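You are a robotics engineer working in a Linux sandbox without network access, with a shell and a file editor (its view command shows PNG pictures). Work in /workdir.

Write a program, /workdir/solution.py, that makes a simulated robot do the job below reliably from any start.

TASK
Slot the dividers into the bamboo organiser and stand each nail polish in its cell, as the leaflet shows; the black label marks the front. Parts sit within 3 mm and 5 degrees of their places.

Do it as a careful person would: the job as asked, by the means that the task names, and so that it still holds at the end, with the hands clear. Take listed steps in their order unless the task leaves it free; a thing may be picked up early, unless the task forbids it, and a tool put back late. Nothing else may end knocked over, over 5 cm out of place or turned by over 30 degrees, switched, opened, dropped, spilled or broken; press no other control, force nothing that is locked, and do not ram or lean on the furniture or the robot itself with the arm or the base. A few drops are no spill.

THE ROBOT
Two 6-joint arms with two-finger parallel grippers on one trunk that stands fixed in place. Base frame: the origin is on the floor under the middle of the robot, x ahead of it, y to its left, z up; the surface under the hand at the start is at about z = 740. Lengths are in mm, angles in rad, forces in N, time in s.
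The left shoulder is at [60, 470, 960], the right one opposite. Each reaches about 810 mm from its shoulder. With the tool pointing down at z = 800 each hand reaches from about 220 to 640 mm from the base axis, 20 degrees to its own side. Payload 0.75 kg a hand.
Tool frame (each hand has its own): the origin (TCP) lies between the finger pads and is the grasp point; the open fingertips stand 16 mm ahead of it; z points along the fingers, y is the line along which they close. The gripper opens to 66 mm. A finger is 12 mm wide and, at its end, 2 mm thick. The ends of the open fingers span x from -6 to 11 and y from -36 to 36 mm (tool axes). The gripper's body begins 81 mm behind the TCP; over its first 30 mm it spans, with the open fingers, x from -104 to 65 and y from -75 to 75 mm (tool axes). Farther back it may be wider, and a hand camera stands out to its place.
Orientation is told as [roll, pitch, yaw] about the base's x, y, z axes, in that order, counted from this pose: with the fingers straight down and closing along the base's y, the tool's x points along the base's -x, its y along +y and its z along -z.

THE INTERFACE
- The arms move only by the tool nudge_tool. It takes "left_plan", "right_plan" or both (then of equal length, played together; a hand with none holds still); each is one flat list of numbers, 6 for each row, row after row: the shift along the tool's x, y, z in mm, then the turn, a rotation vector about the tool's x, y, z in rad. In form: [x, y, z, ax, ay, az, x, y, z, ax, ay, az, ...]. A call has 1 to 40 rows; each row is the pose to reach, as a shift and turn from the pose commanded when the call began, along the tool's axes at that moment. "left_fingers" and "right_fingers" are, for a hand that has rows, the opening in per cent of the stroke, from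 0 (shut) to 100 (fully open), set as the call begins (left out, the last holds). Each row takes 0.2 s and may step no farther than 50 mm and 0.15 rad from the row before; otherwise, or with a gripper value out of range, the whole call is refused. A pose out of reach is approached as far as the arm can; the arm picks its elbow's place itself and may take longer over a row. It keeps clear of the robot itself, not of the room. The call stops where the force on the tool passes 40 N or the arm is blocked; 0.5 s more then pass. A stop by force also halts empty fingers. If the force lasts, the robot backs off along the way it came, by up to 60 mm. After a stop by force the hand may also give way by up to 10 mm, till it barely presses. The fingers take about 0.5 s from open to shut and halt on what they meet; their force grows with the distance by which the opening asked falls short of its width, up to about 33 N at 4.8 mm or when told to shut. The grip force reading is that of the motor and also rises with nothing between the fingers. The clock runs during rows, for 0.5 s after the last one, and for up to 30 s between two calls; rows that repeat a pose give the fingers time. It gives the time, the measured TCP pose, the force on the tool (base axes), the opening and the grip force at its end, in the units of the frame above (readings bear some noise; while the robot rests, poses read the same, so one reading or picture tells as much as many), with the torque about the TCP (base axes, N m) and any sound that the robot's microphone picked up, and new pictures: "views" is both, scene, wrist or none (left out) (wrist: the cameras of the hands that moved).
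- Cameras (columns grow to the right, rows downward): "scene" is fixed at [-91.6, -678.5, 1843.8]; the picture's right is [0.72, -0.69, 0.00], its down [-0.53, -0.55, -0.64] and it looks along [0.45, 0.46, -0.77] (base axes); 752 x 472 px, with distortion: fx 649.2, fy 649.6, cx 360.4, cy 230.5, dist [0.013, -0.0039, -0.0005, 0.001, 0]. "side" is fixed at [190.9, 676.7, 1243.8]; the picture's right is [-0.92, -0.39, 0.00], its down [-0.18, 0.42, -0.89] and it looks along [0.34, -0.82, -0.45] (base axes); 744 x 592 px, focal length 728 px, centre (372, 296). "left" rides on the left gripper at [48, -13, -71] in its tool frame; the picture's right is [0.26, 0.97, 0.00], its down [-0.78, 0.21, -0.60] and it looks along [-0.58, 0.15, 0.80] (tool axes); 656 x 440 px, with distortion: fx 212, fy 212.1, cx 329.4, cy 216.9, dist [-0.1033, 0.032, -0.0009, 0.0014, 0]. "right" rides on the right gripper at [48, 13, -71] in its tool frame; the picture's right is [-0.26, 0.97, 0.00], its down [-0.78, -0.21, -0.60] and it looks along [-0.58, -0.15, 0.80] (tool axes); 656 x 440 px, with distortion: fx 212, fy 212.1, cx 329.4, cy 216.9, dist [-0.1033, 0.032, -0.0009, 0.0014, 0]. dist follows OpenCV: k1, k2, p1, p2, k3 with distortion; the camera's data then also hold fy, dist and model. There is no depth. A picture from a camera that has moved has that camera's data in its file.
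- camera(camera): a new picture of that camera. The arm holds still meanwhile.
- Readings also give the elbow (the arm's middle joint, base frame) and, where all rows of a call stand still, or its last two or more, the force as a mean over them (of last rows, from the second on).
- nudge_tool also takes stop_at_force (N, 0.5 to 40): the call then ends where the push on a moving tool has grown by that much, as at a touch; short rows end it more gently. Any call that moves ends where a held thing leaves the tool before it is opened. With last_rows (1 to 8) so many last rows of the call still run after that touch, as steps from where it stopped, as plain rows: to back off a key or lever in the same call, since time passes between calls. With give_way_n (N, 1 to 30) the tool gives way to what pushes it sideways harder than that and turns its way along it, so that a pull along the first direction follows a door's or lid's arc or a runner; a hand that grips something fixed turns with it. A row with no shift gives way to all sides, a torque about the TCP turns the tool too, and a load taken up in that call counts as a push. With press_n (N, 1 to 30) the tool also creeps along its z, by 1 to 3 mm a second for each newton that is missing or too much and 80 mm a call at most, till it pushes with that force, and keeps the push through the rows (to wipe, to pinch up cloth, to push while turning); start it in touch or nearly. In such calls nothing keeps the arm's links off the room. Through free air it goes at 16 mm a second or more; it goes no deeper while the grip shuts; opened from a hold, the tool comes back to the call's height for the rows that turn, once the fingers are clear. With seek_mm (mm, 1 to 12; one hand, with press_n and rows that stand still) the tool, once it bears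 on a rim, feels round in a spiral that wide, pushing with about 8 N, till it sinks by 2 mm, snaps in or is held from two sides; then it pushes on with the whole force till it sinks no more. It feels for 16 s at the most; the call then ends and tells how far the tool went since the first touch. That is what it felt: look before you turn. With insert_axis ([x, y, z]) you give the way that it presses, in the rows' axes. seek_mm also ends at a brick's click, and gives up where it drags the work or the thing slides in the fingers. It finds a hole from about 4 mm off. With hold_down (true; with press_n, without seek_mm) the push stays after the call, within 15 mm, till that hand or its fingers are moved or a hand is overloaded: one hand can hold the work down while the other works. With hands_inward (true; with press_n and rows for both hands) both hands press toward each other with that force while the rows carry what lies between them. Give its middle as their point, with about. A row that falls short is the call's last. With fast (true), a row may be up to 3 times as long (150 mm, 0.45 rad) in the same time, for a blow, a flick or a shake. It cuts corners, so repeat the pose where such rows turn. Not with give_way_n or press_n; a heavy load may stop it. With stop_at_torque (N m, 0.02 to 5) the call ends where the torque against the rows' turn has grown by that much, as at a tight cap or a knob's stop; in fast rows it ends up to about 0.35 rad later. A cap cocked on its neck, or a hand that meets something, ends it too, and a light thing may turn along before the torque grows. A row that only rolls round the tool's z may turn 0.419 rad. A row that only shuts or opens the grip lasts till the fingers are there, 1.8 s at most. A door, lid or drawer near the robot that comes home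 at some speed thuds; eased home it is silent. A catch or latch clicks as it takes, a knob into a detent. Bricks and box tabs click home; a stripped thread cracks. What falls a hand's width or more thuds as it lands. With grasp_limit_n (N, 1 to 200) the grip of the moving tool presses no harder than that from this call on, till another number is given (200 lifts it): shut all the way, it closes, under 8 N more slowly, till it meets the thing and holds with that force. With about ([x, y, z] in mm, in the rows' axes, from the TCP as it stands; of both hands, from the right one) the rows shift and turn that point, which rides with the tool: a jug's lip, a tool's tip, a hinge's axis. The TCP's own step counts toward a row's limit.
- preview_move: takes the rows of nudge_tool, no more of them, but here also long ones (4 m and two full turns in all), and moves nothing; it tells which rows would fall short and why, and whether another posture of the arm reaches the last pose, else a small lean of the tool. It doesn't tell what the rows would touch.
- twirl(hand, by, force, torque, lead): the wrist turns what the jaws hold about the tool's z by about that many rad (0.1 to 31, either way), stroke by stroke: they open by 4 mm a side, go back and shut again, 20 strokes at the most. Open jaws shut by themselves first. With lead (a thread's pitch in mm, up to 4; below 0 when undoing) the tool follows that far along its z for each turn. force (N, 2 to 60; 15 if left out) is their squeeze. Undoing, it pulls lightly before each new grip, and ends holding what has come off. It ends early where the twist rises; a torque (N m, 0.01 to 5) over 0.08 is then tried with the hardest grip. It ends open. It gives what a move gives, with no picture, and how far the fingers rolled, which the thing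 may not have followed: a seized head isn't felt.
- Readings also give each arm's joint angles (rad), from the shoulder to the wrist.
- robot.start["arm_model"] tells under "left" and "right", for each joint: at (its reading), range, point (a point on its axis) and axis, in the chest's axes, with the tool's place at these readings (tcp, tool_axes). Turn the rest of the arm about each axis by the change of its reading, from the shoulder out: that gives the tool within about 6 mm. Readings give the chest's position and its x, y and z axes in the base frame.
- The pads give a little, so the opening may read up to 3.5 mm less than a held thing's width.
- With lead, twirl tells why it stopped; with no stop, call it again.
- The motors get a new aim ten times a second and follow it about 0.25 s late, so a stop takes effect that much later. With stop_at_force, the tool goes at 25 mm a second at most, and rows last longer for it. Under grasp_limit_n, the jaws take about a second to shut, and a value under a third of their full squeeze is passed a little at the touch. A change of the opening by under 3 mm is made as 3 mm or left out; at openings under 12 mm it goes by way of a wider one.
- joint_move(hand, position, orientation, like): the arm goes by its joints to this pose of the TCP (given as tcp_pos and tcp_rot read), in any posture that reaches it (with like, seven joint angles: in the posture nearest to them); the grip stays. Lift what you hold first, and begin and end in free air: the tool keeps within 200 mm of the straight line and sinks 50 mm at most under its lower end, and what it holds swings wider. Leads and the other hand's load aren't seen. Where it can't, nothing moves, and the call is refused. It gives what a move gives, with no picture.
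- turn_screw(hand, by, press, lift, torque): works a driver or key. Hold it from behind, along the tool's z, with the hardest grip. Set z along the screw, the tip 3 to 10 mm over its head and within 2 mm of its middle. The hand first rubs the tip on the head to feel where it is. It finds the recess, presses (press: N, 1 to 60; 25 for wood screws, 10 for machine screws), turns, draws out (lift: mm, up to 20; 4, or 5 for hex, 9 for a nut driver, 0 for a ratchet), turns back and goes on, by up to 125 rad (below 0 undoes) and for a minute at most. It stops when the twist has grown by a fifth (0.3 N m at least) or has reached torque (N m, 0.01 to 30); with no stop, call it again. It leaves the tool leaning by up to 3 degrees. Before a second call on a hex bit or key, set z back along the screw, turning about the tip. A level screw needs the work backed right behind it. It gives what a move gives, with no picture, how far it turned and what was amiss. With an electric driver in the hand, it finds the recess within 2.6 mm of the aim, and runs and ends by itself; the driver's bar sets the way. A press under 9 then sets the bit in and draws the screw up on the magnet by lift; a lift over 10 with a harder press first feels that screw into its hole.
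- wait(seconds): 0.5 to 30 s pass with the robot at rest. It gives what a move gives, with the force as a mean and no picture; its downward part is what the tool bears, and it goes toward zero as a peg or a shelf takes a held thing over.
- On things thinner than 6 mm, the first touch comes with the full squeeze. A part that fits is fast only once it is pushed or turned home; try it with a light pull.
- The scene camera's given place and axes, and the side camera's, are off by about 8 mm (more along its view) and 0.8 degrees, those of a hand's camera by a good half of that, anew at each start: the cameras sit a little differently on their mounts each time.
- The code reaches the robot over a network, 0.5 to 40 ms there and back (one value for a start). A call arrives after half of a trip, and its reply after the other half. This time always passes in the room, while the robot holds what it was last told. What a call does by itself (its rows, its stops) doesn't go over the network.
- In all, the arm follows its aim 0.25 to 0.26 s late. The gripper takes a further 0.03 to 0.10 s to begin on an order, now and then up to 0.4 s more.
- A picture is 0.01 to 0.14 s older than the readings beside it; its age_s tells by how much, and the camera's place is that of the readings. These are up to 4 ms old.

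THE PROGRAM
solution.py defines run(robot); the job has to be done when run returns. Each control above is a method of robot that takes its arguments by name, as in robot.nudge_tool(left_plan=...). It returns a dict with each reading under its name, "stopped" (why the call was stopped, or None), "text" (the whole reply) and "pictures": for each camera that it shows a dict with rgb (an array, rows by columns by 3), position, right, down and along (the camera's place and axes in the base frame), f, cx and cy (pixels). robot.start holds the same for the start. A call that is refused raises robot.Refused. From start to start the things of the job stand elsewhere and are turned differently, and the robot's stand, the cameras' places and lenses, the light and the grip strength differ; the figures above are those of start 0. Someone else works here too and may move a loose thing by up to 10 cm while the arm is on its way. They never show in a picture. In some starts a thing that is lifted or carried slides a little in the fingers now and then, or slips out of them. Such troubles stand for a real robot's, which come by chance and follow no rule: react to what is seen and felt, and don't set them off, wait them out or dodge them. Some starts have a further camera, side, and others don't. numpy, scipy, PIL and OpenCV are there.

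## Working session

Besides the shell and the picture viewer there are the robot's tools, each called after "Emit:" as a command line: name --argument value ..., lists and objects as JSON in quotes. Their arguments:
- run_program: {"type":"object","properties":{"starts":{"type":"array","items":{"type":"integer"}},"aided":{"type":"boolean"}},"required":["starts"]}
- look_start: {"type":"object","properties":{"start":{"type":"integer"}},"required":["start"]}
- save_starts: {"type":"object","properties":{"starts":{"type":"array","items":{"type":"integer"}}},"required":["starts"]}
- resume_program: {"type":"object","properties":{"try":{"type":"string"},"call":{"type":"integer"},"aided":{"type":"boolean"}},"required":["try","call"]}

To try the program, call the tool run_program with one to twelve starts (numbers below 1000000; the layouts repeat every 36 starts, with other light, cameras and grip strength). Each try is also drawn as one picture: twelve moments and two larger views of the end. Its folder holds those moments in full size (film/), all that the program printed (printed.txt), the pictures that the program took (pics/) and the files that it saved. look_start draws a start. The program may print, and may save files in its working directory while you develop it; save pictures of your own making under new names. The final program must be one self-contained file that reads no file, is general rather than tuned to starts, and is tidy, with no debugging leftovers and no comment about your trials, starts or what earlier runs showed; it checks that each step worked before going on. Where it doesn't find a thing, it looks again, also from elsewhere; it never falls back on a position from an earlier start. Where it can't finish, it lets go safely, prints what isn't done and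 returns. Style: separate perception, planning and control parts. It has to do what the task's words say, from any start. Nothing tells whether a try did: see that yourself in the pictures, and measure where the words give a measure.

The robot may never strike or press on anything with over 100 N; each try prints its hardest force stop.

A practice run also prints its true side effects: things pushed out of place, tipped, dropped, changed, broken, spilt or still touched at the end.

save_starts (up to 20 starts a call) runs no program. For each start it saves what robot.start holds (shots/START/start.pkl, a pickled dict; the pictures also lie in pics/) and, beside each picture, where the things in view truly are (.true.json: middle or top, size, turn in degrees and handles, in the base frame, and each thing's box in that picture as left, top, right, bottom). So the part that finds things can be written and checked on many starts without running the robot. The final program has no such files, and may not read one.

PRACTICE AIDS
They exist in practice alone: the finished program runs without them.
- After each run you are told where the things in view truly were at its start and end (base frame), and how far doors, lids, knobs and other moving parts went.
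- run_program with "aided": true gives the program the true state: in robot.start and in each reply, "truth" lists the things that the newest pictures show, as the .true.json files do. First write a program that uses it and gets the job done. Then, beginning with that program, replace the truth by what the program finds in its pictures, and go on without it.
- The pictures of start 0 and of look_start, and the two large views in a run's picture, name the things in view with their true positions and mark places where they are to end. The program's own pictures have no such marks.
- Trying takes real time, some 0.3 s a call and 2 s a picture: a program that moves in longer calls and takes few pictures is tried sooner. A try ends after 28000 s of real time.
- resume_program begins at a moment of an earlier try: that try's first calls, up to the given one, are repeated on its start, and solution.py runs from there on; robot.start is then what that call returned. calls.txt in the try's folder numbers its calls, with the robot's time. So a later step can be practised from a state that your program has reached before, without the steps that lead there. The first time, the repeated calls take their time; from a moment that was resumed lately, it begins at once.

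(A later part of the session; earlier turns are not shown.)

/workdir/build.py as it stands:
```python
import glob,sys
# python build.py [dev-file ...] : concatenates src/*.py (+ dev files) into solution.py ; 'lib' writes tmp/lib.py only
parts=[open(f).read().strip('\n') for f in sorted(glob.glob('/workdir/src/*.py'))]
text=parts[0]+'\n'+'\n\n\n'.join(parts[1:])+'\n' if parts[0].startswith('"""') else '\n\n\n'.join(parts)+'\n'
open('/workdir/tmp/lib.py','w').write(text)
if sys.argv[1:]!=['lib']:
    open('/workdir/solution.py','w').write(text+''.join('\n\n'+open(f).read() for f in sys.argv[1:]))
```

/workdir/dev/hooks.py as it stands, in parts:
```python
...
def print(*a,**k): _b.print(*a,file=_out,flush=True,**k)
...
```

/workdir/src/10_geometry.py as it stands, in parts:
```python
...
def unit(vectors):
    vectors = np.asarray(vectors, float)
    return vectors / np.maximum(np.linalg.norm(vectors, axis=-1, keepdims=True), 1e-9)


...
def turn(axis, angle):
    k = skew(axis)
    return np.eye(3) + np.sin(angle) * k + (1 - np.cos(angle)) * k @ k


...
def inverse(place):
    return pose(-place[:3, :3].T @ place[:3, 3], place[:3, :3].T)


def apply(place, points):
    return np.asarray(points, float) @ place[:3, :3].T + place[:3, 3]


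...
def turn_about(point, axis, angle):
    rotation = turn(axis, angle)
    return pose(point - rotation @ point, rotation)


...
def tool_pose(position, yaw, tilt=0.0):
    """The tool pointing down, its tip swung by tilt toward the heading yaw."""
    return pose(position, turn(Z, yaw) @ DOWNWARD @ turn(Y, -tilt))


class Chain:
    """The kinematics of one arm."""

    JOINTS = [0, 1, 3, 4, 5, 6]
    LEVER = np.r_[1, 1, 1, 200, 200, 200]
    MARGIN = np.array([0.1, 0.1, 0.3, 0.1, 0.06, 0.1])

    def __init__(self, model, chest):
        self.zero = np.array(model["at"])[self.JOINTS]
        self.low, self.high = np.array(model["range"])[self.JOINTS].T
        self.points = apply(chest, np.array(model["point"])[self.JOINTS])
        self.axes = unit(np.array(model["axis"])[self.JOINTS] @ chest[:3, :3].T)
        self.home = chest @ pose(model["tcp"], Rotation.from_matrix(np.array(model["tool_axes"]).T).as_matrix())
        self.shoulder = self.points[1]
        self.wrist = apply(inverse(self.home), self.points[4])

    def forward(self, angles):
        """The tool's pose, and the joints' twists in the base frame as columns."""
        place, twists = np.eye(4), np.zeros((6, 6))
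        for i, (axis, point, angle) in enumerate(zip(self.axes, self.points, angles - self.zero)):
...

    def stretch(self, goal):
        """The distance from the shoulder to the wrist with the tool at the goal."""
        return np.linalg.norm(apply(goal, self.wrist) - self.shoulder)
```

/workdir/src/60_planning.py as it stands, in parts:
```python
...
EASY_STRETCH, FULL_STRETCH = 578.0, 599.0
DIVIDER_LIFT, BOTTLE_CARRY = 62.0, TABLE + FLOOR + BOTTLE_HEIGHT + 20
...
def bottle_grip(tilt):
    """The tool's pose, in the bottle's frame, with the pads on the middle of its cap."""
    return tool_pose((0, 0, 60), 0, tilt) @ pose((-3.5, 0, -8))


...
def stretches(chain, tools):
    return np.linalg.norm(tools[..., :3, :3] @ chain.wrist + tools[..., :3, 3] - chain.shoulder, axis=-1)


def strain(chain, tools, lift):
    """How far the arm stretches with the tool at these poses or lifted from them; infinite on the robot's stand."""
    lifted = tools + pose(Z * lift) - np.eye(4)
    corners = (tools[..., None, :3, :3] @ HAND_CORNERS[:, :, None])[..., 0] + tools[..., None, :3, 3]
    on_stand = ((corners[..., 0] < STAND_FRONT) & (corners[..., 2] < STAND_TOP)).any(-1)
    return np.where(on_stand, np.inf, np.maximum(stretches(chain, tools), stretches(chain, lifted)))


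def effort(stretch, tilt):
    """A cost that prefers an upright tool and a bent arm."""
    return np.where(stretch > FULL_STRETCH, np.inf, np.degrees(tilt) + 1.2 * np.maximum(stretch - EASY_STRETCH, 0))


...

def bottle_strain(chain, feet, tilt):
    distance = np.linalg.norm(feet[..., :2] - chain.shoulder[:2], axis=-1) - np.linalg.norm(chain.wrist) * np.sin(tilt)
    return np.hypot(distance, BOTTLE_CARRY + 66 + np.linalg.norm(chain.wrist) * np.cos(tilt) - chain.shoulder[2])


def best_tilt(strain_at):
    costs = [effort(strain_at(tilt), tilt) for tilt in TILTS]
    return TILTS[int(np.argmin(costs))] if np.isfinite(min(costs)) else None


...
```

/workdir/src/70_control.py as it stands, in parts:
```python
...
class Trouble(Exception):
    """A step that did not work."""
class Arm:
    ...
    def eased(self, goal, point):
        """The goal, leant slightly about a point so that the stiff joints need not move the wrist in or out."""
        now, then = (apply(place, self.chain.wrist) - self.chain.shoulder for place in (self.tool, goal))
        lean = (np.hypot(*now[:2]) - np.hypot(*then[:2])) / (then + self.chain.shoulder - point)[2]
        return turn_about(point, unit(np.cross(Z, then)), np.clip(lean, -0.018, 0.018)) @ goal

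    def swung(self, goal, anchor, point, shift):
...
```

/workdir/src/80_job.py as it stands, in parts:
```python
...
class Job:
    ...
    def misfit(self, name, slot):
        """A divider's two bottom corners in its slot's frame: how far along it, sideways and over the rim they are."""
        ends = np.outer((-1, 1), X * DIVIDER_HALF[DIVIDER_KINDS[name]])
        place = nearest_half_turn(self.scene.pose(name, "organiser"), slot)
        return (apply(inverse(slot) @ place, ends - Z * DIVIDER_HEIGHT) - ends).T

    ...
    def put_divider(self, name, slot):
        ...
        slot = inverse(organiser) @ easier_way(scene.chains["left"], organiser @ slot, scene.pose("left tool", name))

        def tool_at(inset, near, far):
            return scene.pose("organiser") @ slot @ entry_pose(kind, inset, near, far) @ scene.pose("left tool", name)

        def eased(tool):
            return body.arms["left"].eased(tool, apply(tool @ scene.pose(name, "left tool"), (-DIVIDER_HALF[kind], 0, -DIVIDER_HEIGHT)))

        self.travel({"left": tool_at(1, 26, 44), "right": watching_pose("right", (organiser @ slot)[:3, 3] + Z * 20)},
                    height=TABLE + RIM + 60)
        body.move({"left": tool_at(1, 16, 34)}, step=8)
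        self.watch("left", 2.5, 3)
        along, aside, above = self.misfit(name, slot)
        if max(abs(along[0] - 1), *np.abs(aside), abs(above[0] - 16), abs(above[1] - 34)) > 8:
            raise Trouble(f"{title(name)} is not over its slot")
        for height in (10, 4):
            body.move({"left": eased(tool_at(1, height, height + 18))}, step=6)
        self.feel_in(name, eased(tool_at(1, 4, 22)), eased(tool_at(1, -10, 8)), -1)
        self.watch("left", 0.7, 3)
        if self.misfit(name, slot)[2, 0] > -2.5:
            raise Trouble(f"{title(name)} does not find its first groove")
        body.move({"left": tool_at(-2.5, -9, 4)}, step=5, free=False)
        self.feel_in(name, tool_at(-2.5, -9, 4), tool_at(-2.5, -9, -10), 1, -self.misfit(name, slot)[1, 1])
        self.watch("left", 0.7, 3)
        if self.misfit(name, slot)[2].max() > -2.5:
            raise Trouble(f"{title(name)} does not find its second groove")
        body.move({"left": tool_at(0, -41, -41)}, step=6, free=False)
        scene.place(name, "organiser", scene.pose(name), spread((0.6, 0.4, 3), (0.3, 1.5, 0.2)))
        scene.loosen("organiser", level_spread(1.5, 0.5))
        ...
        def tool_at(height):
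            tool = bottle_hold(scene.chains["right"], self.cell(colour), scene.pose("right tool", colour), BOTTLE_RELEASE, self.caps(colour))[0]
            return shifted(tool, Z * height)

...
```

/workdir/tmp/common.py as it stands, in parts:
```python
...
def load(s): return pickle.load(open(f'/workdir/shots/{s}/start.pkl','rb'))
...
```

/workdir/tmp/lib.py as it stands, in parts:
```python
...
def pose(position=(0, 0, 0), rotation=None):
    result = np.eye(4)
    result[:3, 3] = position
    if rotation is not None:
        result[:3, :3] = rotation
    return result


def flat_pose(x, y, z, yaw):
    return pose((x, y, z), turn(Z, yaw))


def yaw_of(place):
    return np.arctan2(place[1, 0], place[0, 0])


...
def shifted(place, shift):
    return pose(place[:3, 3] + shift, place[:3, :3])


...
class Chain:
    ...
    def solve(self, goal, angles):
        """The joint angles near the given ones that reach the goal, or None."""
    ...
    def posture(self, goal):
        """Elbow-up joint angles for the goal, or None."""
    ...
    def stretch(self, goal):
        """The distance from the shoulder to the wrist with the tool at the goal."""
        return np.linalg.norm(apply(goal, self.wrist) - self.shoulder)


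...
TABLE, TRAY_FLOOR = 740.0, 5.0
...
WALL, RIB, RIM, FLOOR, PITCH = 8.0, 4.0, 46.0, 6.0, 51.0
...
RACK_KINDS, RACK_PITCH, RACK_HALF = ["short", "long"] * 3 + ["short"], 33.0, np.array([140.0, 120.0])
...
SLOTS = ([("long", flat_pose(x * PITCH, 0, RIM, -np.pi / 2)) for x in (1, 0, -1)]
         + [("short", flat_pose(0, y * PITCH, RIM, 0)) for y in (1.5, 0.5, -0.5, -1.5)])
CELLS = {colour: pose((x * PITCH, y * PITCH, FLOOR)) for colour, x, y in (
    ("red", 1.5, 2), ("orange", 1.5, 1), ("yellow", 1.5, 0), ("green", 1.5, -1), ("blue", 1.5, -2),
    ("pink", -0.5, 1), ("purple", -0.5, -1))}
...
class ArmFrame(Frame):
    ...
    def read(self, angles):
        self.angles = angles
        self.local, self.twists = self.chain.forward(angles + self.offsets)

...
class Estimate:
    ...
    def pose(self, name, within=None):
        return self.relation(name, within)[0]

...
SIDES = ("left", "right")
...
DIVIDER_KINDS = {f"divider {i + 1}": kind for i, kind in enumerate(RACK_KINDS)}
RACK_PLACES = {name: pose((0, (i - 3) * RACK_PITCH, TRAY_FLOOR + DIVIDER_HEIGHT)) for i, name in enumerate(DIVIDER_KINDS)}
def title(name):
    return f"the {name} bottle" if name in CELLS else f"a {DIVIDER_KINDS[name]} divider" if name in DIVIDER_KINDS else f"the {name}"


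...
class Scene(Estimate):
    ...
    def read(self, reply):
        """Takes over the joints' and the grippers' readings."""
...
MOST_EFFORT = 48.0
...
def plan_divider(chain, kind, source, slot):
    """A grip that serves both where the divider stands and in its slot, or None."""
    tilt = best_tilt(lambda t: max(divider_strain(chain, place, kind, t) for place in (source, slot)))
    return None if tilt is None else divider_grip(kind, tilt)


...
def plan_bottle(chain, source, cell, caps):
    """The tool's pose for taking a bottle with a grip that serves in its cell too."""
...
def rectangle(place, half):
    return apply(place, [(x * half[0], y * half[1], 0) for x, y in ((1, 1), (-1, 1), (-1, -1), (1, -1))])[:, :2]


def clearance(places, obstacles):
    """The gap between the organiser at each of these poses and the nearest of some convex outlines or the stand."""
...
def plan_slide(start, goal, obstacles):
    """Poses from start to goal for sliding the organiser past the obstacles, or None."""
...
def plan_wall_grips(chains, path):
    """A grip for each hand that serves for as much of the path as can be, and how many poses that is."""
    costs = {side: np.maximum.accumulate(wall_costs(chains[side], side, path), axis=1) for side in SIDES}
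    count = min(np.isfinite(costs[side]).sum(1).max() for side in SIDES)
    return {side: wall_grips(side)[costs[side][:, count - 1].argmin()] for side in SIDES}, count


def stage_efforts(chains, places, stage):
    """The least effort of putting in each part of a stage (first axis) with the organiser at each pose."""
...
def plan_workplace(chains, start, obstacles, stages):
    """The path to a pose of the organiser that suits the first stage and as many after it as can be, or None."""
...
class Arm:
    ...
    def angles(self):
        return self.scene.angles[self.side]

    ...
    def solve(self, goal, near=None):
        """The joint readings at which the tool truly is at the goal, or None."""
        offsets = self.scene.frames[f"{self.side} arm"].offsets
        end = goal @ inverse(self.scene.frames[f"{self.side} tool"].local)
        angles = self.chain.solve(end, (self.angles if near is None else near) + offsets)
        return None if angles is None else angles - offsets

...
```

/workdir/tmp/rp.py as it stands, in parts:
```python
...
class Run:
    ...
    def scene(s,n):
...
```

```bash
cd /workdir; cat tmp/rp.py tmp/dbg.py tmp/calls.py tmp/common.py; ls runs | tail -30; ls runs/016_start4
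```

```text
# replay helper: restores the scene at a look of a run
import sys, pickle, json, glob, copy
sys.path.insert(0,'/workdir/tmp')
from lib import *
import lib
from dbg import *
np.set_printoptions(precision=2,suppress=True,linewidth=200)
class Run:
    def __init__(s,name):
        s.dir=glob.glob('/workdir/runs/%s*'%name)[0]; s.d=pickle.load(open(s.dir+'/log.pkl','rb'))
        s.looks={l[0]:l for l in s.d['looks']}; s.order=[l[0] for l in s.d['looks']]
        s.files=sorted(f for f in glob.glob(s.dir+'/pics/*.png') if not f.split('/')[-1].startswith('000'))
    def pic(s,f):
        p=json.load(open(f[:-4]+'.json')); p['rgb']=cv2.imread(f)[:,:,::-1].copy(); return p
    def start(s):
        st=dict(s.d['start']); st['pictures']={f.split('_')[-1][:-4]:s.pic(f) for f in sorted(glob.glob(s.dir+'/pics/000_*.png'))}; return st
    def picture(s,n): return s.pic(s.files[s.order.index(n)])
    def truth(s,n): return s.d['log'][n-1][2].get('truth')
    def scene(s,n):
        sc=Scene(s.start()); _,cam,frames,cov,angles,opening,shapes=s.looks[n][:7]
        sc.frames={}
        for k,(v,t) in frames.items():
            f=object.__new__(getattr(lib,t)); f.__dict__.update(v)
            if t=='ArmFrame': f.chain=sc.chains[k.split()[0]]
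            sc.frames[k]=f
        sc.covariance=cov.astype(float); sc.angles=dict(angles); sc.opening=dict(opening)
        sc.shapes={k:(ORGANISER if k=='organiser' else BottleShape(k) if k in CELLS else DIVIDERS[DIVIDER_KINDS[k]]) for k in shapes}
        return sc,sc.view(s.picture(n),cam)
import cv2, numpy as np
def draw(view, fits, scale=1, text=''):
    im = view.rgb[:, :, ::-1].astype(np.uint8).copy()
    cs,_=cv2.findContours(1-view.free,cv2.RETR_LIST,cv2.CHAIN_APPROX_NONE); cv2.drawContours(im,cs,-1,(255,0,255),1)
    im = cv2.resize(im, None, fx=scale, fy=scale, interpolation=cv2.INTER_CUBIC)
    for f in fits:
        if not hasattr(f,'pixels'): continue
        for p, g in zip(f.pixels, f.good):
            cv2.circle(im, tuple(int(round(16*v)) for v in (p + 0.5) * scale - 0.5), 12 if scale<2 else 18, (255, 0, 0) if g else (0, 0, 255), -1, cv2.LINE_AA, 4)
    cv2.putText(im,text,(5,im.shape[0]-8),0,0.55,(0,255,255),1,cv2.LINE_AA)
    return im
def sheet(ims,cols,path='/workdir/tmp/a.png',scale=1):
    h=max(i.shape[0] for i in ims); w=max(i.shape[1] for i in ims)
    ims=[cv2.copyMakeBorder(i,0,h-i.shape[0],0,w-i.shape[1],0) for i in ims]
    while len(ims)%cols: ims.append(np.zeros_like(ims[0]))
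    im=np.vstack([np.hstack(ims[i:i+cols]) for i in range(0,len(ims),cols)])
    cv2.imwrite(path,cv2.resize(im,None,fx=scale,fy=scale,interpolation=cv2.INTER_AREA) if scale!=1 else im)
import sys,pickle,glob,numpy as np
d=pickle.load(open(glob.glob('/workdir/runs/%s*/log.pkl'%sys.argv[1])[0],'rb')); s=sys.argv[4] if len(sys.argv)>4 else 'left'
for i in range(int(sys.argv[2]),int(sys.argv[3])+1):
    k,kw,o=d['log'][i-1]
    if k=='camera': print(i,'camera',kw['camera']); continue
    print(i,k[:5],len(kw.get(s+'_plan',[]))//6,'rows',{a:round(b,1) for a,b in kw.items() if 'fingers' in a or 'limit' in a},'t',o['time'],o[s+'_tcp_pos'],o[s+'_tcp_rot'],'F',o[s+'_ft_force'],'w',o[s+'_gripper_width'],'g',o[s+'_grasp_force'],(o['stopped'] or '')[:70],[l for l in o['text'].split('\n') if not l.startswith(('left','right','chest','time','stopped'))])
import pickle, cv2, numpy as np, json, glob
def load(s): return pickle.load(open(f'/workdir/shots/{s}/start.pkl','rb'))
def truth(s):
    th={}
    for f in glob.glob(f'/workdir/shots/{s}/pics/*.true.json'):
        for t in json.load(open(f))['things']:
            th[(t['name'],tuple(t['centre']))]=t
    return list(th.values())
def proj(p,X):
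    X=np.asarray(X,float)
    R=np.array([p['right'],p['down'],p['along']])
    c=(X-np.array(p['position']))@R.T
    x=c[...,0]/c[...,2]; y=c[...,1]/c[...,2]
    k=p.get('dist',np.zeros(5)); r2=x*x+y*y
    a=1+k[0]*r2+k[1]*r2**2+k[4]*r2**3
    xd=x*a+2*k[2]*x*y+k[3]*(r2+2*x*x); yd=y*a+k[2]*(r2+2*y*y)+2*k[3]*x*y
    return np.stack([p['f']*xd+p['cx'],p.get('fy',p['f'])*yd+p['cy']],-1)
def ortho(p,z,x0,x1,y0,y1,res=1.0):
    xs=np.arange(x1,x0,-res); ys=np.arange(y1,y0,-res)
    X,Y=np.meshgrid(xs,ys,indexing='ij')
    uv=proj(p,np.stack([X,Y,np.full_like(X,z)],-1)).astype(np.float32)
    return cv2.remap(p['rgb'][:,:,::-1],uv[...,0],uv[...,1],cv2.INTER_LINEAR)
003_start3
004_start0
004_start11
004_start30
004_start4
005_start4
006_start4
007_start4
008_start4
009_start4
010_start4
011_start4
012_start4
013_start4
014_start4
015_start4
016_start1
016_start4
calls.txt
d004.jpg
d005.jpg
d007.jpg
d008.jpg
d010.jpg
d011.jpg
d018.jpg
d019.jpg
d021.jpg
d023.jpg
d030.jpg
d031.jpg
d035.jpg
d036.jpg
d039.jpg
d040.jpg
d044.jpg
d045.jpg
d047.jpg
d049.jpg
d056.jpg
d057.jpg
d061.jpg
d062.jpg
d065.jpg
d066.jpg
d070.jpg
d071.jpg
d075.jpg
d076.jpg
d079.jpg
d080.jpg
d084.jpg
d085.jpg
d089.jpg
d090.jpg
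d093.jpg
d094.jpg
d098.jpg
d099.jpg
d101.jpg
d103.jpg
d114.jpg
d116.jpg
d118.jpg
d120.jpg
d122.jpg
d124.jpg
d126.jpg
d128.jpg
d130.jpg
d132.jpg
d134.jpg
d136.jpg
d138.jpg
d140.jpg
dbg.txt
film
film.png
log.pkl
pics
printed.txt
solution.py
```

```bash
cd /workdir && cat runs/016_start4/dbg.txt | cut -c1-220 | head -120; cat runs/016_start1/dbg.txt | cut -c1-200 | head -40
```

```text
[0] t=0 recover
[2] t=2 survey
[2] t=2 search ['organiser', 'rack', 'red', 'orange', 'yellow', 'green', 'blue', 'pink', 'purple']
   [4] left : orgr 0.96/379 s0.8 orgr 0.96/378 s1.6 orgr 0.96/379 s1.9 orgr 0.96/379 s3.5 orgr 0.62/353 s1.3 orgr 0.67/350 s1.6 rack 0.93/920 s1.2 rack 0.92/920 s2 
   [5] right: orgr 0.99/431 s1.8 rack 0.91/459 s0.3 redd 1.00/33 s1.0 redd 0.16/38 s2.5 orae 0.85/39 s1.1 orae 0.07/21 s1.0 orae 0.01/45 s4.5 yelw 0.87/45 s0.9 gre 
[5] t=4 slide
   [7] left : orgr 0.95/298 s0.8 
   [8] right: orgr 0.95/233 s1.3 
   [10] left : orgr 0.96/294 s0.5 
   [11] right: orgr 0.90/282 s1.1 
   [18] left : orgr 0.94/288 s1.6 
   [19] right: orgr 0.94/302 s2.2 
[19] t=30 take_divider divider 2
   [21] left : rack 0.96/1319 s1.9 
   [23] left : rack 0.96/1205 s0.8 
[27] t=48 put_divider divider 2
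   [30] right: orgr 0.81/360 s0.9 
   [31] left : orgr 0.91/441 s1.4 
   [30] right: div2 0.70/104 s0.7 | div2 true-est [ 0.5 -1.3  0.9] tilt 4
   [31] left : div2 0.98/136 s1.6 | div2 true-est [ 0.1 -0.4  0.7] tilt 4
      put_divider along 2.0 side [ 2. -0.] up [13.3 33.5] F [3.2, -3.7, 3.9]
   [35] right: orgr 0.82/355 s0.6 
   [36] left : orgr 0.84/400 s1.3 
   [35] right: div2 0.73/109 s0.6 | div2 true-est [ 0.5 -0.3  0.8] tilt 3
   [36] left : div2 1.00/134 s1.1 | div2 true-est [0.5 0.1 0.8] tilt 3
      put_divider along -0.2 side [-0.2 -0.5] up [-7.2  5.7] F [-6.8, 8.0, 3.3]
      put_divider along -0.5 side [ 0.2 -0.8] up [-8.4  5.3] F [13.8, -20.1, -3.7]
   [39] right: orgr 0.85/339 s0.7 
   [40] left : orgr 0.90/376 s1.3 
   [39] right: div2 0.72/105 s0.7 | div2 true-est [1.  0.5 0.2] tilt 1
   [40] left : div2 0.98/138 s0.7 | div2 true-est [1.  0.7 0.3] tilt 1
      put_divider along -0.3 side [-0.2  0.6] up [-12.   -6.6] F [0.1, 0.9, 2.8]
   [44] right: orgr 0.83/480 s0.6 div2 0.93/121 s0.6 | div2 true-est [1.4 1.1 0.2] tilt 0
   [45] left : orgr 0.87/627 s1.1 div2 0.97/195 s0.9 | div2 true-est [1.2 1.  0.2] tilt 0
      is_seated   along -0.3 side [-1.1 -1.1] up [-40.6 -39.7] F [-1.1, 0.7, -8.1]
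[45] t=74 take_divider divider 4
   [47] left : rack 0.94/1227 s1.6 
   [49] left : rack 0.94/1174 s0.7 
[53] t=91 put_divider divider 4
   [56] right: orgr 0.87/389 s1.1 
   [57] left : orgr 0.88/644 s2.3 
   [56] right: div4 0.67/108 s0.3 | div4 true-est [-0.   0.6  0.2] tilt 4
   [57] left : div4 0.98/136 s1.8 | div4 true-est [-0.3  0.7  0.8] tilt 4
      put_divider along 1.2 side [3. 1.] up [12.4 30.2] F [-8.9, 14.0, 0.8]
   [61] right: orgr 0.87/404 s0.5 
   [62] left : orgr 0.89/622 s2.0 
   [61] right: div4 0.71/107 s0.8 | div4 true-est [0.3 0.5 0.4] tilt 2
   [62] left : div4 0.99/137 s1.4 | div4 true-est [0.2 0.5 0.8] tilt 2
      put_divider along 0.6 side [0.9 0.1] up [-10.5   3. ] F [0.4, 1.1, 4.1]
      put_divider along -0.2 side [0.8 0.7] up [-5.1  9.4] F [8.6, -14.9, -5.2]
   [65] right: orgr 0.88/397 s0.5 
   [66] left : orgr 0.86/624 s1.7 
   [65] right: div4 0.72/106 s1.2 | div4 true-est [-0.3  0.7 -0.2] tilt 4
   [66] left : div4 0.97/140 s1.4 | div4 true-est [-0.4  0.8  0.3] tilt 4
      put_divider along 0.6 side [ 0.2 -1.7] up [-17.4   0.9] F [-6.5, 12.0, 1.6]
[66] TROUBLE a long divider does not find its second groove
[66] t=112 recover
[67] t=115 put_divider divider 4
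   [70] right: orgr 0.85/399 s0.7 
   [71] left : orgr 0.86/643 s1.4 
   [70] right: div4 0.65/106 s0.5 | div4 true-est [-0.4 -0.1 -0.7] tilt 5
   [71] left : div4 0.97/142 s1.6 | div4 true-est [-0.3 -0.1  0.4] tilt 5
      put_divider along 2.1 side [-0.   0.4] up [11.4 34. ] F [0.9, -3.2, 4.2]
   [75] right: orgr 0.86/405 s0.6 
   [76] left : orgr 0.86/630 s1.5 
   [75] right: div4 0.72/111 s1.3 | div4 true-est [-0.4  0.9  0.3] tilt 1
   [76] left : div4 0.98/137 s1.3 | div4 true-est [-0.5  1.1  0.6] tilt 1
      put_divider along -0.2 side [-0.3 -0.8] up [-2.9  3.7] F [-5.3, 6.5, 3.3]
      put_divider along -1.0 side [-0.3 -0.5] up [-4.3  9.9] F [10.1, -17.9, -1.6]
   [79] right: orgr 0.86/395 s0.4 
   [80] left : orgr 0.86/623 s1.4 
   [79] right: div4 0.68/107 s1.1 | div4 true-est [0.2 0.2 0. ] tilt 4
   [80] left : div4 1.00/136 s1.5 | div4 true-est [0.2 0.6 0.7] tilt 4
      put_divider along -5.4 side [0.3 0.7] up [ -1.6 -15.8] F [-9.4, 16.7, 0.7]
[80] TROUBLE a long divider does not find its second groove
[80] t=131 recover
[81] t=134 put_divider divider 4
   [84] right: orgr 0.86/388 s0.4 
   [85] left : orgr 0.91/646 s0.7 
   [84] right: div4 0.66/107 s0.4 | div4 true-est [-0.7  0.7  0. ] tilt 4
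   [85] left : div4 1.00/136 s1.5 | div4 true-est [-0.7  0.6  0.8] tilt 4
      put_divider along 0.3 side [1.  0.3] up [16.2 34.3] F [1.7, -2.7, 5.0]
   [89] right: orgr 0.88/400 s0.3 
   [90] left : orgr 0.88/625 s0.8 
   [89] right: div4 0.71/108 s1.1 | div4 true-est [-0.5 -0.3  0.2] tilt 2
   [90] left : div4 1.00/136 s1.5 | div4 true-est [-0.6 -0.4  0.7] tilt 2
      put_divider along -0.1 side [ 0.2 -1.3] up [-7.2  5.9] F [-5.4, 8.2, 1.9]
      put_divider along 0.0 side [ 0.8 -0.5] up [-8.8  6.4] F [10.2, -19.7, -4.4]
   [93] right: orgr 0.86/396 s0.7 
   [94] left : orgr 0.86/622 s1.2 
   [93] right: div4 0.71/103 s0.9 | div4 true-est [0.  0.2 0.2] tilt 1
   [94] left : div4 0.99/136 s1.5 | div4 true-est [-0.   0.2  0.8] tilt 1
      put_divider along -0.1 side [ 0.3 -0.3] up [-12.9  -4.8] F [-8.8, 13.7, 0.7]
   [98] right: orgr 0.85/530 s0.9 div4 0.92/117 s0.7 | div4 true-est [0.8 0.6 0.3] tilt 0
   [99] left : orgr 0.89/836 s1.7 div4 0.97/196 s1.0 | div4 true-est [0.7 0.7 0.2] tilt 0
      is_seated   along 0.6 side [0.4 0.3] up [-40.  -40.4] F [-0.6, 0.3, -7.8]
[99] t=157 take_divider divider 6
   [101] left : rack 0.95/977 s1.6 
   [103] left : rack 0.95/932 s0.8 
[107] t=174 put_divider divider 6
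[108] TROUBLE a long divider slipped out of the fingers
[108] t=178 recover
[112] t=182 find_divider divider 6
   [114] left : div6 0.02/112 s0.4 
   [116] left : div6 0.00/233 s2.7 
[116] TROUBLE a long divider is lost
[116] t=191 recover
[116] t=191 find_divider divider 6
   [118] left : div6 0.04/114 s0.3 
   [120] left : div6 0.02/198 s0.6 
[120] TROUBLE a long divider is lost
[120] t=204 recover
[120] t=204 find_divider divider 6
   [122] left : div6 0.00/114 s0.4 
   [124] left : div6 0.02/210 s0.3 
[124] TROUBLE a long divider is lost
[124] t=216 recover
[124] t=216 find_divider divider 6
   [126] left : div6 0.03/113 s0.7 
   [128] left : div6 0.01/209 s0.2 
[0] t=0 recover
[2] t=2 survey
[2] t=2 search ['organiser', 'rack', 'red', 'orange', 'yellow', 'green', 'blue', 'pink', 'purple']
   [4] left : orgr 0.97/475 s1.0 orgr 0.97/475 s1.5 orgr 0.97/475 s1.8 orgr 0.97/475 s1.9 orgr 0.47/435 s3.9 orgr 0.40/476 s3.7 rack 0.88/697 s0.7 rack 0.88/697 s1 
   [5] right: orgr 0.98/496 s1.1 rack 0.91/644 s0.8 redd 0.51/33 s1.5 redd 0.96/23 s0.4 redd 0.37/33 s0.4 orae 0.94/36 s0.9 orae 0.36/39 s0.1 orae 0.01/17 s0.9 yel 
[5] t=8 slide
   [7] left : orgr 0.96/278 s1.1 
   [8] right: orgr 0.97/262 s2.0 
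[8] TROUBLE the left hand cannot reach [570.  39. 810.]
[8] t=18 recover
[9] t=20 slide
   [11] left : orgr 0.97/243 s0.4 
   [12] right: orgr 0.99/225 s0.9 
[12] TROUBLE the left hand cannot reach [570.  39. 810.]
[12] t=22 recover
[13] t=24 slide
   [15] left : orgr 0.94/434 s0.9 
   [16] right: orgr 1.00/221 s0.9 
[16] TROUBLE the left hand cannot reach [569.  40. 810.]
[16] t=26 recover
[17] t=28 slide
   [19] left : orgr 0.97/307 s0.8 
   [20] right: orgr 1.00/222 s0.6 
[20] TROUBLE the left hand cannot reach [569.  40. 810.]
[20] t=30 recover
[21] t=32 slide
   [23] left : orgr 0.97/363 s0.7 
   [24] right: orgr 1.00/222 s0.9 
[24] TROUBLE the left hand cannot reach [569.  40. 810.]
[24] t=34 recover
[25] t=36 slide
   [27] left : orgr 0.96/387 s0.5 
   [28] right: orgr 1.00/222 s0.4 
[28] TROUBLE the left hand cannot reach [569.  40. 810.]
[28] t=38 recover
[29] t=40 slide
   [31] left : orgr 0.96/377 s0.4 
   [32] right: orgr 1.00/221 s0.5 
[32] TROUBLE the left hand cannot reach [569.  40. 810.]
[32] t=42 recover
```

View /workdir/start0/pics/000_scene.png

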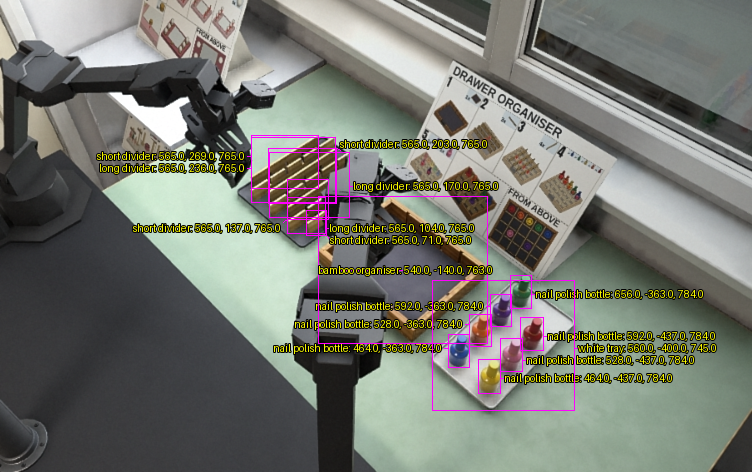

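```bash
cd /workdir && python build.py lib && cat > tmp/t1.py <<'E'
from rp import *
r=Run('016_start1'); sc,v=r.scene(7)
o=sc.pose('organiser'); print(o[:3,3],np.degrees(yaw_of(o)))
feet=np.array([sc.pose(c)[:2,3] for c in CELLS]); tray=rectangle(pose((*(feet.max(0)+feet.min(0))/2,0)),np.ptp(feet,axis=0)/2+41)
obs=[rectangle(sc.pose('rack'),RACK_HALF),tray]
import time; t=time.time()
path=plan_workplace(sc.chains,o,obs,['long','short','bottles']); print(time.time()-t,len(path),path[-1][:3,3],np.degrees(yaw_of(path[-1])))
g,c=plan_wall_grips(sc.chains,path); print(c)
for s in SIDES:
    T=o@g[s]; ch=sc.chains[s]; print(s,T[:3,3],np.degrees(np.arccos(-T[2,2])),[ch.stretch(shifted(T,Z*h)) for h in (0,28,65)], sc.angles[s], ch.low,ch.high)
    print(ch.solve(shifted(T,Z*28),sc.angles[s]), ch.posture(shifted(T,Z*28)), sc.pose(s+' tool')[:3,3], ch.stretch(sc.pose(s+' tool')))
E
cd tmp && python t1.py
```

```text
[593.12 -89.18 740.48] 0.4603112117048879
0.7095727920532227 22 [304.    -8.   740.48] 0.0
22
left [570.56  41.64 782.48] 30.00775707906718 [np.float64(594.0794178631295), np.float64(594.5305995229845), np.float64(597.1434402349403)] [ 0.82  1.12  0.54 -0.44  1.15  0.94] [-3.05 -1.82  0.03 -3.05 -1.83 -3.05] [3.05 1.22 3.11 3.05 2.2  3.05]
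None None [569.02  41.59 836.66] 596.8967914096418
right [ 570.06 -220.37  782.47] 10.007757086117463 [np.float64(537.1524300885036), np.float64(538.8848943983286), np.float64(543.3832272092635)] [ 0.49  0.77  1.11 -0.1   1.14  0.52] [-3.05 -1.82  0.03 -3.05 -1.83 -3.05] [3.05 1.22 3.11 3.05 2.2  3.05]
[ 0.48  0.82  1.15 -0.09  1.03  0.52] [ 0.48  0.82  1.15 -0.09  1.03  0.52] [ 569.39 -222.47  844.77] 543.5032681966269
```

```bash
cd /workdir && python - <<'E'
import re
p='src/10_geometry.py'; s=open(p).read()
s=s.replace('''    MARGIN = np.array([0.1, 0.1, 0.3, 0.1, 0.06, 0.1])
''','''    MARGIN = np.array([0.1, 0.035, 0.3, 0.1, 0.06, 0.1])
''')
s=s.replace('''        self.wrist = apply(inverse(self.home), self.points[4])
''','''        self.wrist = apply(inverse(self.home), self.points[4])
        upper_arm = turn(self.axes[1], self.high[1] - 0.08 - self.zero[1]) @ (self.points[2] - self.shoulder)
        self.lowest_elbow = np.array([np.hypot(*upper_arm[:2]), upper_arm[2]])
        self.forearm = np.linalg.norm(self.points[4] - self.points[2])
''')
s=s.replace('''    def stretch(self, goal):
        """The distance from the shoulder to the wrist with the tool at the goal."""
        return np.linalg.norm(apply(goal, self.wrist) - self.shoulder)
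''','''    def spare_reach(self, tools):
        """How much farther out the wrist could be with the tool at these poses, as elbow and shoulder allow."""
        wrist = tools[..., :3, :3] @ self.wrist + tools[..., :3, 3] - self.shoulder
        radius, height = np.linalg.norm(wrist[..., :2], axis=-1), wrist[..., 2]
        by_elbow = 0.989 * (np.linalg.norm(self.lowest_elbow) + self.forearm) - np.hypot(radius, height)
        by_shoulder = self.forearm - np.hypot(radius - self.lowest_elbow[0], np.minimum(height - self.lowest_elbow[1], 0))
        return np.minimum(by_elbow, np.where(radius > self.lowest_elbow[0], by_shoulder, np.inf))
''')
open(p,'w').write(s)
E
grep -n "stretch\|STRETCH" src/*.py | cut -c1-170
python build.py lib; cat > tmp/t2.py <<'E'
from rp import *
r=Run('016_start1'); sc,v=r.scene(7); ch=sc.chains['left']
print(ch.lowest_elbow,ch.forearm,np.linalg.norm(ch.lowest_elbow))
for z,t in ((780,0.17),(780,0.5),(780,0.75),(760,0.8),(850,0.3),(900,0.2)):
    last=None
    for d in np.arange(500,800,1.0):
        T=tool_pose((60+d*np.cos(-0.6),470+d*np.sin(-0.6),z),-0.6,t); q=ch.posture(T)
        if q is None: break
        last=d,q,ch.spare_reach(T),np.linalg.norm(apply(T,ch.wrist)-ch.shoulder)
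    print(z,t,last)
E
cd tmp; python t2.py
```

```text
src/60_planning.py:8:EASY_STRETCH, FULL_STRETCH = 578.0, 599.0
src/60_planning.py:38:def stretches(chain, tools):
src/60_planning.py:43:    """How far the arm stretches with the tool at these poses or lifted from them; infinite on the robot's stand."""
src/60_planning.py:47:    return np.where(on_stand, np.inf, np.maximum(stretches(chain, tools), stretches(chain, lifted)))
src/60_planning.py:50:def effort(stretch, tilt):
src/60_planning.py:52:    return np.where(stretch > FULL_STRETCH, np.inf, np.degrees(tilt) + 1.2 * np.maximum(stretch - EASY_STRETCH, 0))
src/80_job.py:84:        return next((place for place in leant if chain.stretch(place) < FULL_STRETCH), goal)
[297.59  70.62] 299.91472121254736 305.854393461987
780 0.17 (np.float64(631.0), array([ 0.6 ,  1.18,  0.53,  0.  ,  1.26, -0.  ]), np.float64(-4.539302770637846), np.float64(597.5192596304133))
780 0.5 (np.float64(689.0), array([ 0.6 ,  1.18,  0.6 ,  0.  ,  0.86, -0.  ]), np.float64(-5.212468300118985), np.float64(593.3212992980182))
780 0.75 (np.float64(722.0), array([ 0.6 ,  1.18,  0.7 ,  0.  ,  0.51, -0.  ]), np.float64(-6.695737450391903), np.float64(586.8725825701939))
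760 0.8 (np.float64(719.0), array([ 0.6 ,  1.18,  0.79,  0.  ,  0.37, -0.  ]), np.float64(-7.699406058091142), np.float64(578.9571437443159))
850 0.3 (np.float64(657.0), array([ 0.6 ,  1.15,  0.37,  0.  ,  1.32, -0.  ]), np.float64(-4.388125571693308), np.float64(603.4937799848078))
900 0.2 (np.float64(628.0), array([ 0.6 ,  1.07,  0.35,  0.  ,  1.52, -0.  ]), np.float64(-4.766174185476075), np.float64(603.8718285985906))
```

```bash
cd /workdir && python - <<'E'
p='src/10_geometry.py'; s=open(p).read()
a=s.index('    def spare_reach')
s=s[:a]+'''    def excess(self, radius, height):
        """How far a wrist so far out from the shoulder and over it is beyond what elbow and shoulder allow."""
        by_elbow = np.hypot(radius, height) - 0.989 * (np.linalg.norm(self.lowest_elbow) + self.forearm)
        by_shoulder = np.hypot(np.maximum(radius - self.lowest_elbow[0], 0), np.minimum(height - self.lowest_elbow[1], 0))
        return np.maximum(by_elbow, by_shoulder - self.forearm)

    def overreach(self, tools):
        """How far these poses of the tool are beyond reach; below zero within it."""
        wrist = tools[..., :3, :3] @ self.wrist + tools[..., :3, 3] - self.shoulder
        return self.excess(np.linalg.norm(wrist[..., :2], axis=-1), wrist[..., 2])
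'''
open(p,'w').write(s)
p='src/60_planning.py'; s=open(p).read()
s=s.replace("EASY_STRETCH, FULL_STRETCH = 578.0, 599.0\n","EASY_REACH = 18.0\n")
a=s.index('def stretches'); b=s.index('def strain')
s=s[:a]+s[b:]
s=s.replace('"""How far the arm stretches with the tool at these poses or lifted from them; infinite on the robot\'s stand."""','"""The overreach with the tool at these poses or lifted from them; infinite on the robot\'s stand."""')
s=s.replace("np.maximum(stretches(chain, tools), stretches(chain, lifted))","np.maximum(chain.overreach(tools), chain.overreach(lifted))")
s=s.replace("def effort(stretch, tilt):","def effort(overreach, tilt):")
s=s.replace("np.where(stretch > FULL_STRETCH, np.inf, np.degrees(tilt) + 1.2 * np.maximum(stretch - EASY_STRETCH, 0))","np.where(overreach > 0, np.inf, np.degrees(tilt) + 1.2 * np.maximum(overreach + EASY_REACH, 0))")
a=s.index('def bottle_strain'); b=s.index('def best_tilt')
s=s[:a]+'''def bottle_strain(chain, feet, tilt):
    """The strain of holding a bottle at these feet, or carrying it over them, with the tool facing away from the shoulder."""
    out, _, up = apply(bottle_grip(tilt), chain.wrist)
    radius = np.linalg.norm(feet[..., :2] - chain.shoulder[:2], axis=-1) + out
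    return np.maximum(*[chain.excess(radius, foot + up - chain.shoulder[2]) for foot in (TABLE + FLOOR, BOTTLE_CARRY)])


'''+s[b:]
open(p,'w').write(s)
p='src/80_job.py'; s=open(p).read()
s=s.replace("chain.stretch(place) < FULL_STRETCH","chain.overreach(place) < 0")
s=s.replace('''tool_at(1, 26, 44)''','''tool_at(2, 26, 44)''').replace("tool_at(1, 16, 34)","tool_at(2, 16, 34)").replace("abs(along[0] - 1)","abs(along[0] - 2)")
s=s.replace("tool_at(1, height, height + 18)","tool_at(2, height, height + 18)").replace("eased(tool_at(1, 4, 22)), eased(tool_at(1, -10, 8))","eased(tool_at(2, 4, 22)), eased(tool_at(2, -11, 7))")
s=s.replace('''        if self.misfit(name, slot)[2, 0] > -2.5:
            raise Trouble(f"{title(name)} does not find its first''','''        if self.misfit(name, slot)[2, 0] > -4.5:
            raise Trouble(f"{title(name)} does not find its first''')
open(p,'w').write(s)
p='src/70_control.py'; s=open(p).read()
s=s.replace('''        return turn_about(point, unit(np.cross(Z, then)), np.clip(lean, -0.018, 0.018)) @ goal
''','''        leant = turn_about(point, unit(np.cross(Z, then)), np.clip(lean, -0.018, 0.018)) @ goal
        return leant if self.chain.overreach(leant) < 2 else goal
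''')
open(p,'w').write(s)
E
python build.py lib; cat > tmp/t3.py <<'E'
from rp import *
import time
L=pickle.load(open('layouts.pkl','rb')); print(type(L), list(L.items())[:1] if isinstance(L,dict) else L[:1])
E
cd tmp; python t3.py | cut -c1-900
```

```text
<class 'dict'> [(0, ([540.0, -140.0], array([565., 170.]), np.float64(-0.0)))]
```

```bash
cd /workdir/tmp; cat > plans.py <<'E'
from rp import *
import time
L=pickle.load(open('layouts.pkl','rb'))
r=Run('016_start1'); sc,v=r.scene(7); ch=sc.chains
B={'blue':(-76,-223),'orange':(-12,-223),'purple':(52,-223),'green':(116,-223),'yellow':(-76,-297),'pink':(-12,-297),'red':(52,-297)}
seen=set()
for s,(o,rk,ry) in L.items():
    O=flat_pose(*o,740,0); R=flat_pose(*rk,740,ry if abs(ry)<0.3 else np.radians(ry))
    feet={c:np.array([o[0]+b[0],o[1]+b[1],745]) for c,b in B.items()}; F=np.array(list(feet.values()))[:,:2]
    tray=rectangle(pose((*(F.max(0)+F.min(0))/2,0)),np.ptp(F,axis=0)/2+41); obs=[rectangle(R,RACK_HALF),tray]
    cur=O; out='%2d %s'%(s,o); tl=[]
    for k,st in enumerate(['long','short','bottles']):
        if stage_efforts(ch,cur,st).max()>MOST_EFFORT:
            p=plan_workplace(ch,cur,obs,['long','short','bottles'][k:])
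            if p is None: out+=' NONE'; break
            cur=p[-1]; out+=' %s->(%.0f,%.0f,%.0f) %d/%d'%(st,*cur[:2,3],np.degrees(yaw_of(cur)),plan_wall_grips(ch,p)[1],len(p))
        if st!='bottles':
            for n,(kind,slot) in zip([n for n in DIVIDER_KINDS if DIVIDER_KINDS[n]==st],[x for x in SLOTS if x[0]==st]):
                g=plan_divider(ch['left'],kind,R@RACK_PLACES[n],cur@slot); tl.append('X' if g is None else '%.0f'%np.degrees(np.arccos(-g[2,2])))
        else:
            tl.append('|')
            for c in CELLS:
                caps=np.array([feet[d]+Z*h for d in CELLS if d!=c for h in (68,50)])
                T=plan_bottle(ch['right'],feet[c],(cur@CELLS[c])[:3,3],caps); tl.append('%.0f%s'%(np.degrees(np.arccos(-T[2,2])),'X' if ch['right'].overreach(T)>0 else ''))
    p=plan_slide(cur,O,obs); out+=' back %s'%(None if p is None else '%d/%d'%(plan_wall_grips(ch,p)[1],len(p)))
    key=(tuple(o),)
    if key not in seen or 'X' in ''.join(tl) or 'NONE' in out or 'None' in out: print(out,' '.join(tl))
    seen.add(key)
E
time python plans.py
```

```text
 0 [540.0, -140.0] long->(328,-80,15) 17/22 NONE back 17/22 20 15 10
 1 [np.float64(590.0), np.float64(-90.0)] long->(312,-16,-5) 21/21 back 21/21 15 10 10 15 10 10 20 | 25 20 20 30 20 20 20
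 2 [590.0, 60.0] long->(304,-8,0) 22/22 back 22/22 10 10 10 10 10 10 15 | 25 20 20 42 20 20 30
 3 [np.float64(540.0), np.float64(-40.0)] long->(304,-8,0) 17/17 back 17/17 10 10 10 10 10 10 15 | 25 20 20 20 20 20 20
 5 [540.0, -90.0] long->(328,-32,-15) 17/17 back 17/17 15 10 10 10 10 10 20 | 20 20 20 20 20 20 20
11 [540.0, 10.0] long->(304,-8,0) 17/17 back 17/17 10 10 10 10 10 10 15 | 25 20 20 25 20 20 20
13 [590.0, -40.0] long->(304,-8,0) 21/21 back 21/21 15 10 10 15 10 10 15 | 25 20 20 34 20 20 20
15 [np.float64(590.0), np.float64(10.0)] long->(304,-8,0) 21/21 back 21/21 10 10 10 10 10 10 15 | 25 20 20 38 20 20 20
30 [540.0, 60.0] long->(304,32,0) 17/17 back 17/17 10 10 10 10 10 10 10 | 34 25 20 30 20 20 20
real	0m47.744s
user	0m47.682s
sys	0m0.301s
```

```bash
cd /workdir/tmp; cat > t4.py <<'E'
exec(open('plans.py').read().split('seen=set()')[0])
for s in (0,9,26,31):
    o,rk,ry=L[s]; print(s,o,rk,ry)
    O=flat_pose(*o,740,0); R=flat_pose(*rk,740,ry if abs(ry)<0.3 else np.radians(ry))
    feet={c:np.array([o[0]+b[0],o[1]+b[1],745]) for c,b in B.items()}; F=np.array(list(feet.values()))[:,:2]
    tray=rectangle(pose((*(F.max(0)+F.min(0))/2,0)),np.ptp(F,axis=0)/2+41); obs=[rectangle(R,RACK_HALF),tray]
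    places = np.array([flat_pose(x, y, 740, yaw) for x in np.arange(304, 500, 8.0) for y in np.arange(-200, 121, 8.0) for yaw in np.radians(np.arange(-90, 91, 5))])
    cl=clearance(places,obs)
    for m in (15,8):
      P=places[cl>m]
      for st in ('long','short','bottles'):
        e=stage_efforts(ch,P,st).max(0); i=np.argsort(e)[:3]; print('  ',m,st,[(P[k][:2,3].tolist(),round(np.degrees(yaw_of(P[k]))),round(e[k],1)) for k in i])
E
python t4.py | sed 's/np.float64//g'
```

```text
0 [540.0, -140.0] [565. 170.] -0.0
   15 long [([344.0, -80.0], 25, (15.0)), ([336.0, -80.0], 20, (16.0)), ([352.0, -72.0], 35, (16.4))]
   15 short [([320.0, -80.0], -90, (20.0)), ([320.0, -80.0], 90, (20.0)), ([328.0, -80.0], 90, (21.2))]
   15 bottles [([384.0, -136.0], -5, (10.0)), ([384.0, -152.0], 0, (10.0)), ([384.0, -152.0], 5, (10.0))]
   8 long [([304.0, 120.0], 0, (10.0)), ([304.0, 112.0], 0, (10.0)), ([304.0, 104.0], 0, (10.0))]
   8 short [([304.0, 40.0], 5, (10.0)), ([304.0, 48.0], 0, (10.0)), ([304.0, 48.0], 5, (10.0))]
   8 bottles [([384.0, -152.0], 70, (10.0)), ([384.0, -144.0], -75, (10.0)), ([384.0, -144.0], -80, (10.0))]
9 [540.0, -140.0] [551.57 183.  ] -0.025247159544161922
   15 long [([352.0, -80.0], 35, (20.0)), ([360.0, -64.0], 45, (20.0)), ([344.0, -96.0], 25, (20.0))]
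   15 short [([320.0, -64.0], -90, (15.0)), ([320.0, -64.0], 90, (15.0)), ([328.0, -64.0], 90, (15.0))]
   15 bottles [([384.0, -168.0], -50, (10.0)), ([432.0, -144.0], -55, (10.0)), ([432.0, -136.0], -90, (10.0))]
   8 long [([328.0, -64.0], 20, (10.0)), ([336.0, -64.0], 25, (10.0)), ([344.0, -56.0], 35, (10.0))]
   8 short [([312.0, -56.0], 90, (10.0)), ([312.0, -56.0], -90, (10.0)), ([320.0, -56.0], 90, (11.3))]
   8 bottles [([384.0, -128.0], -40, (10.0)), ([384.0, -128.0], -75, (10.0)), ([384.0, -128.0], -80, (10.0))]
26 [540.0, -140.0] [550.14 157.  ] 0.04038207556449991
   15 long [([352.0, -104.0], 35, (28.5)), ([352.0, -120.0], 30, (30.0)), ([352.0, -112.0], 35, (30.0))]
   15 short [([320.0, -96.0], 90, (25.0)), ([320.0, -96.0], -90, (25.0)), ([328.0, -96.0], 90, (28.5))]
   15 bottles [([392.0, -176.0], -80, (10.0)), ([392.0, -184.0], -80, (10.0)), ([392.0, -184.0], -75, (10.0))]
   8 long [([304.0, -72.0], 5, (15.0)), ([328.0, -80.0], 20, (15.0)), ([312.0, -80.0], 10, (15.0))]
   8 short [([336.0, -120.0], -75, (25.0)), ([312.0, -96.0], 90, (25.0)), ([312.0, -96.0], -90, (25.0))]
   8 bottles [([384.0, -136.0], -15, (10.0)), ([384.0, -152.0], 80, (10.0)), ([384.0, -152.0], 85, (10.0))]
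31 [540.0, -140.0] [564.88 178.25] -0.05577964102689598
   15 long [([352.0, -72.0], 30, (15.0)), ([352.0, -64.0], 35, (15.0)), ([344.0, -80.0], 25, (15.0))]
   15 short [([320.0, -64.0], -90, (15.0)), ([320.0, -64.0], 90, (15.0)), ([328.0, -64.0], 90, (15.0))]
   15 bottles [([384.0, -176.0], -55, (10.0)), ([440.0, -160.0], -75, (10.0)), ([440.0, -160.0], -70, (10.0))]
   8 long [([344.0, -40.0], 35, (10.0)), ([328.0, -40.0], 20, (10.0)), ([328.0, -48.0], 20, (10.0))]
   8 short [([312.0, -56.0], -90, (10.0)), ([312.0, -56.0], 90, (10.0)), ([320.0, -56.0], 90, (11.3))]
   8 bottles [([376.0, -128.0], 15, (10.0)), ([376.0, -128.0], 55, (10.0)), ([376.0, -128.0], 50, (10.0))]
```

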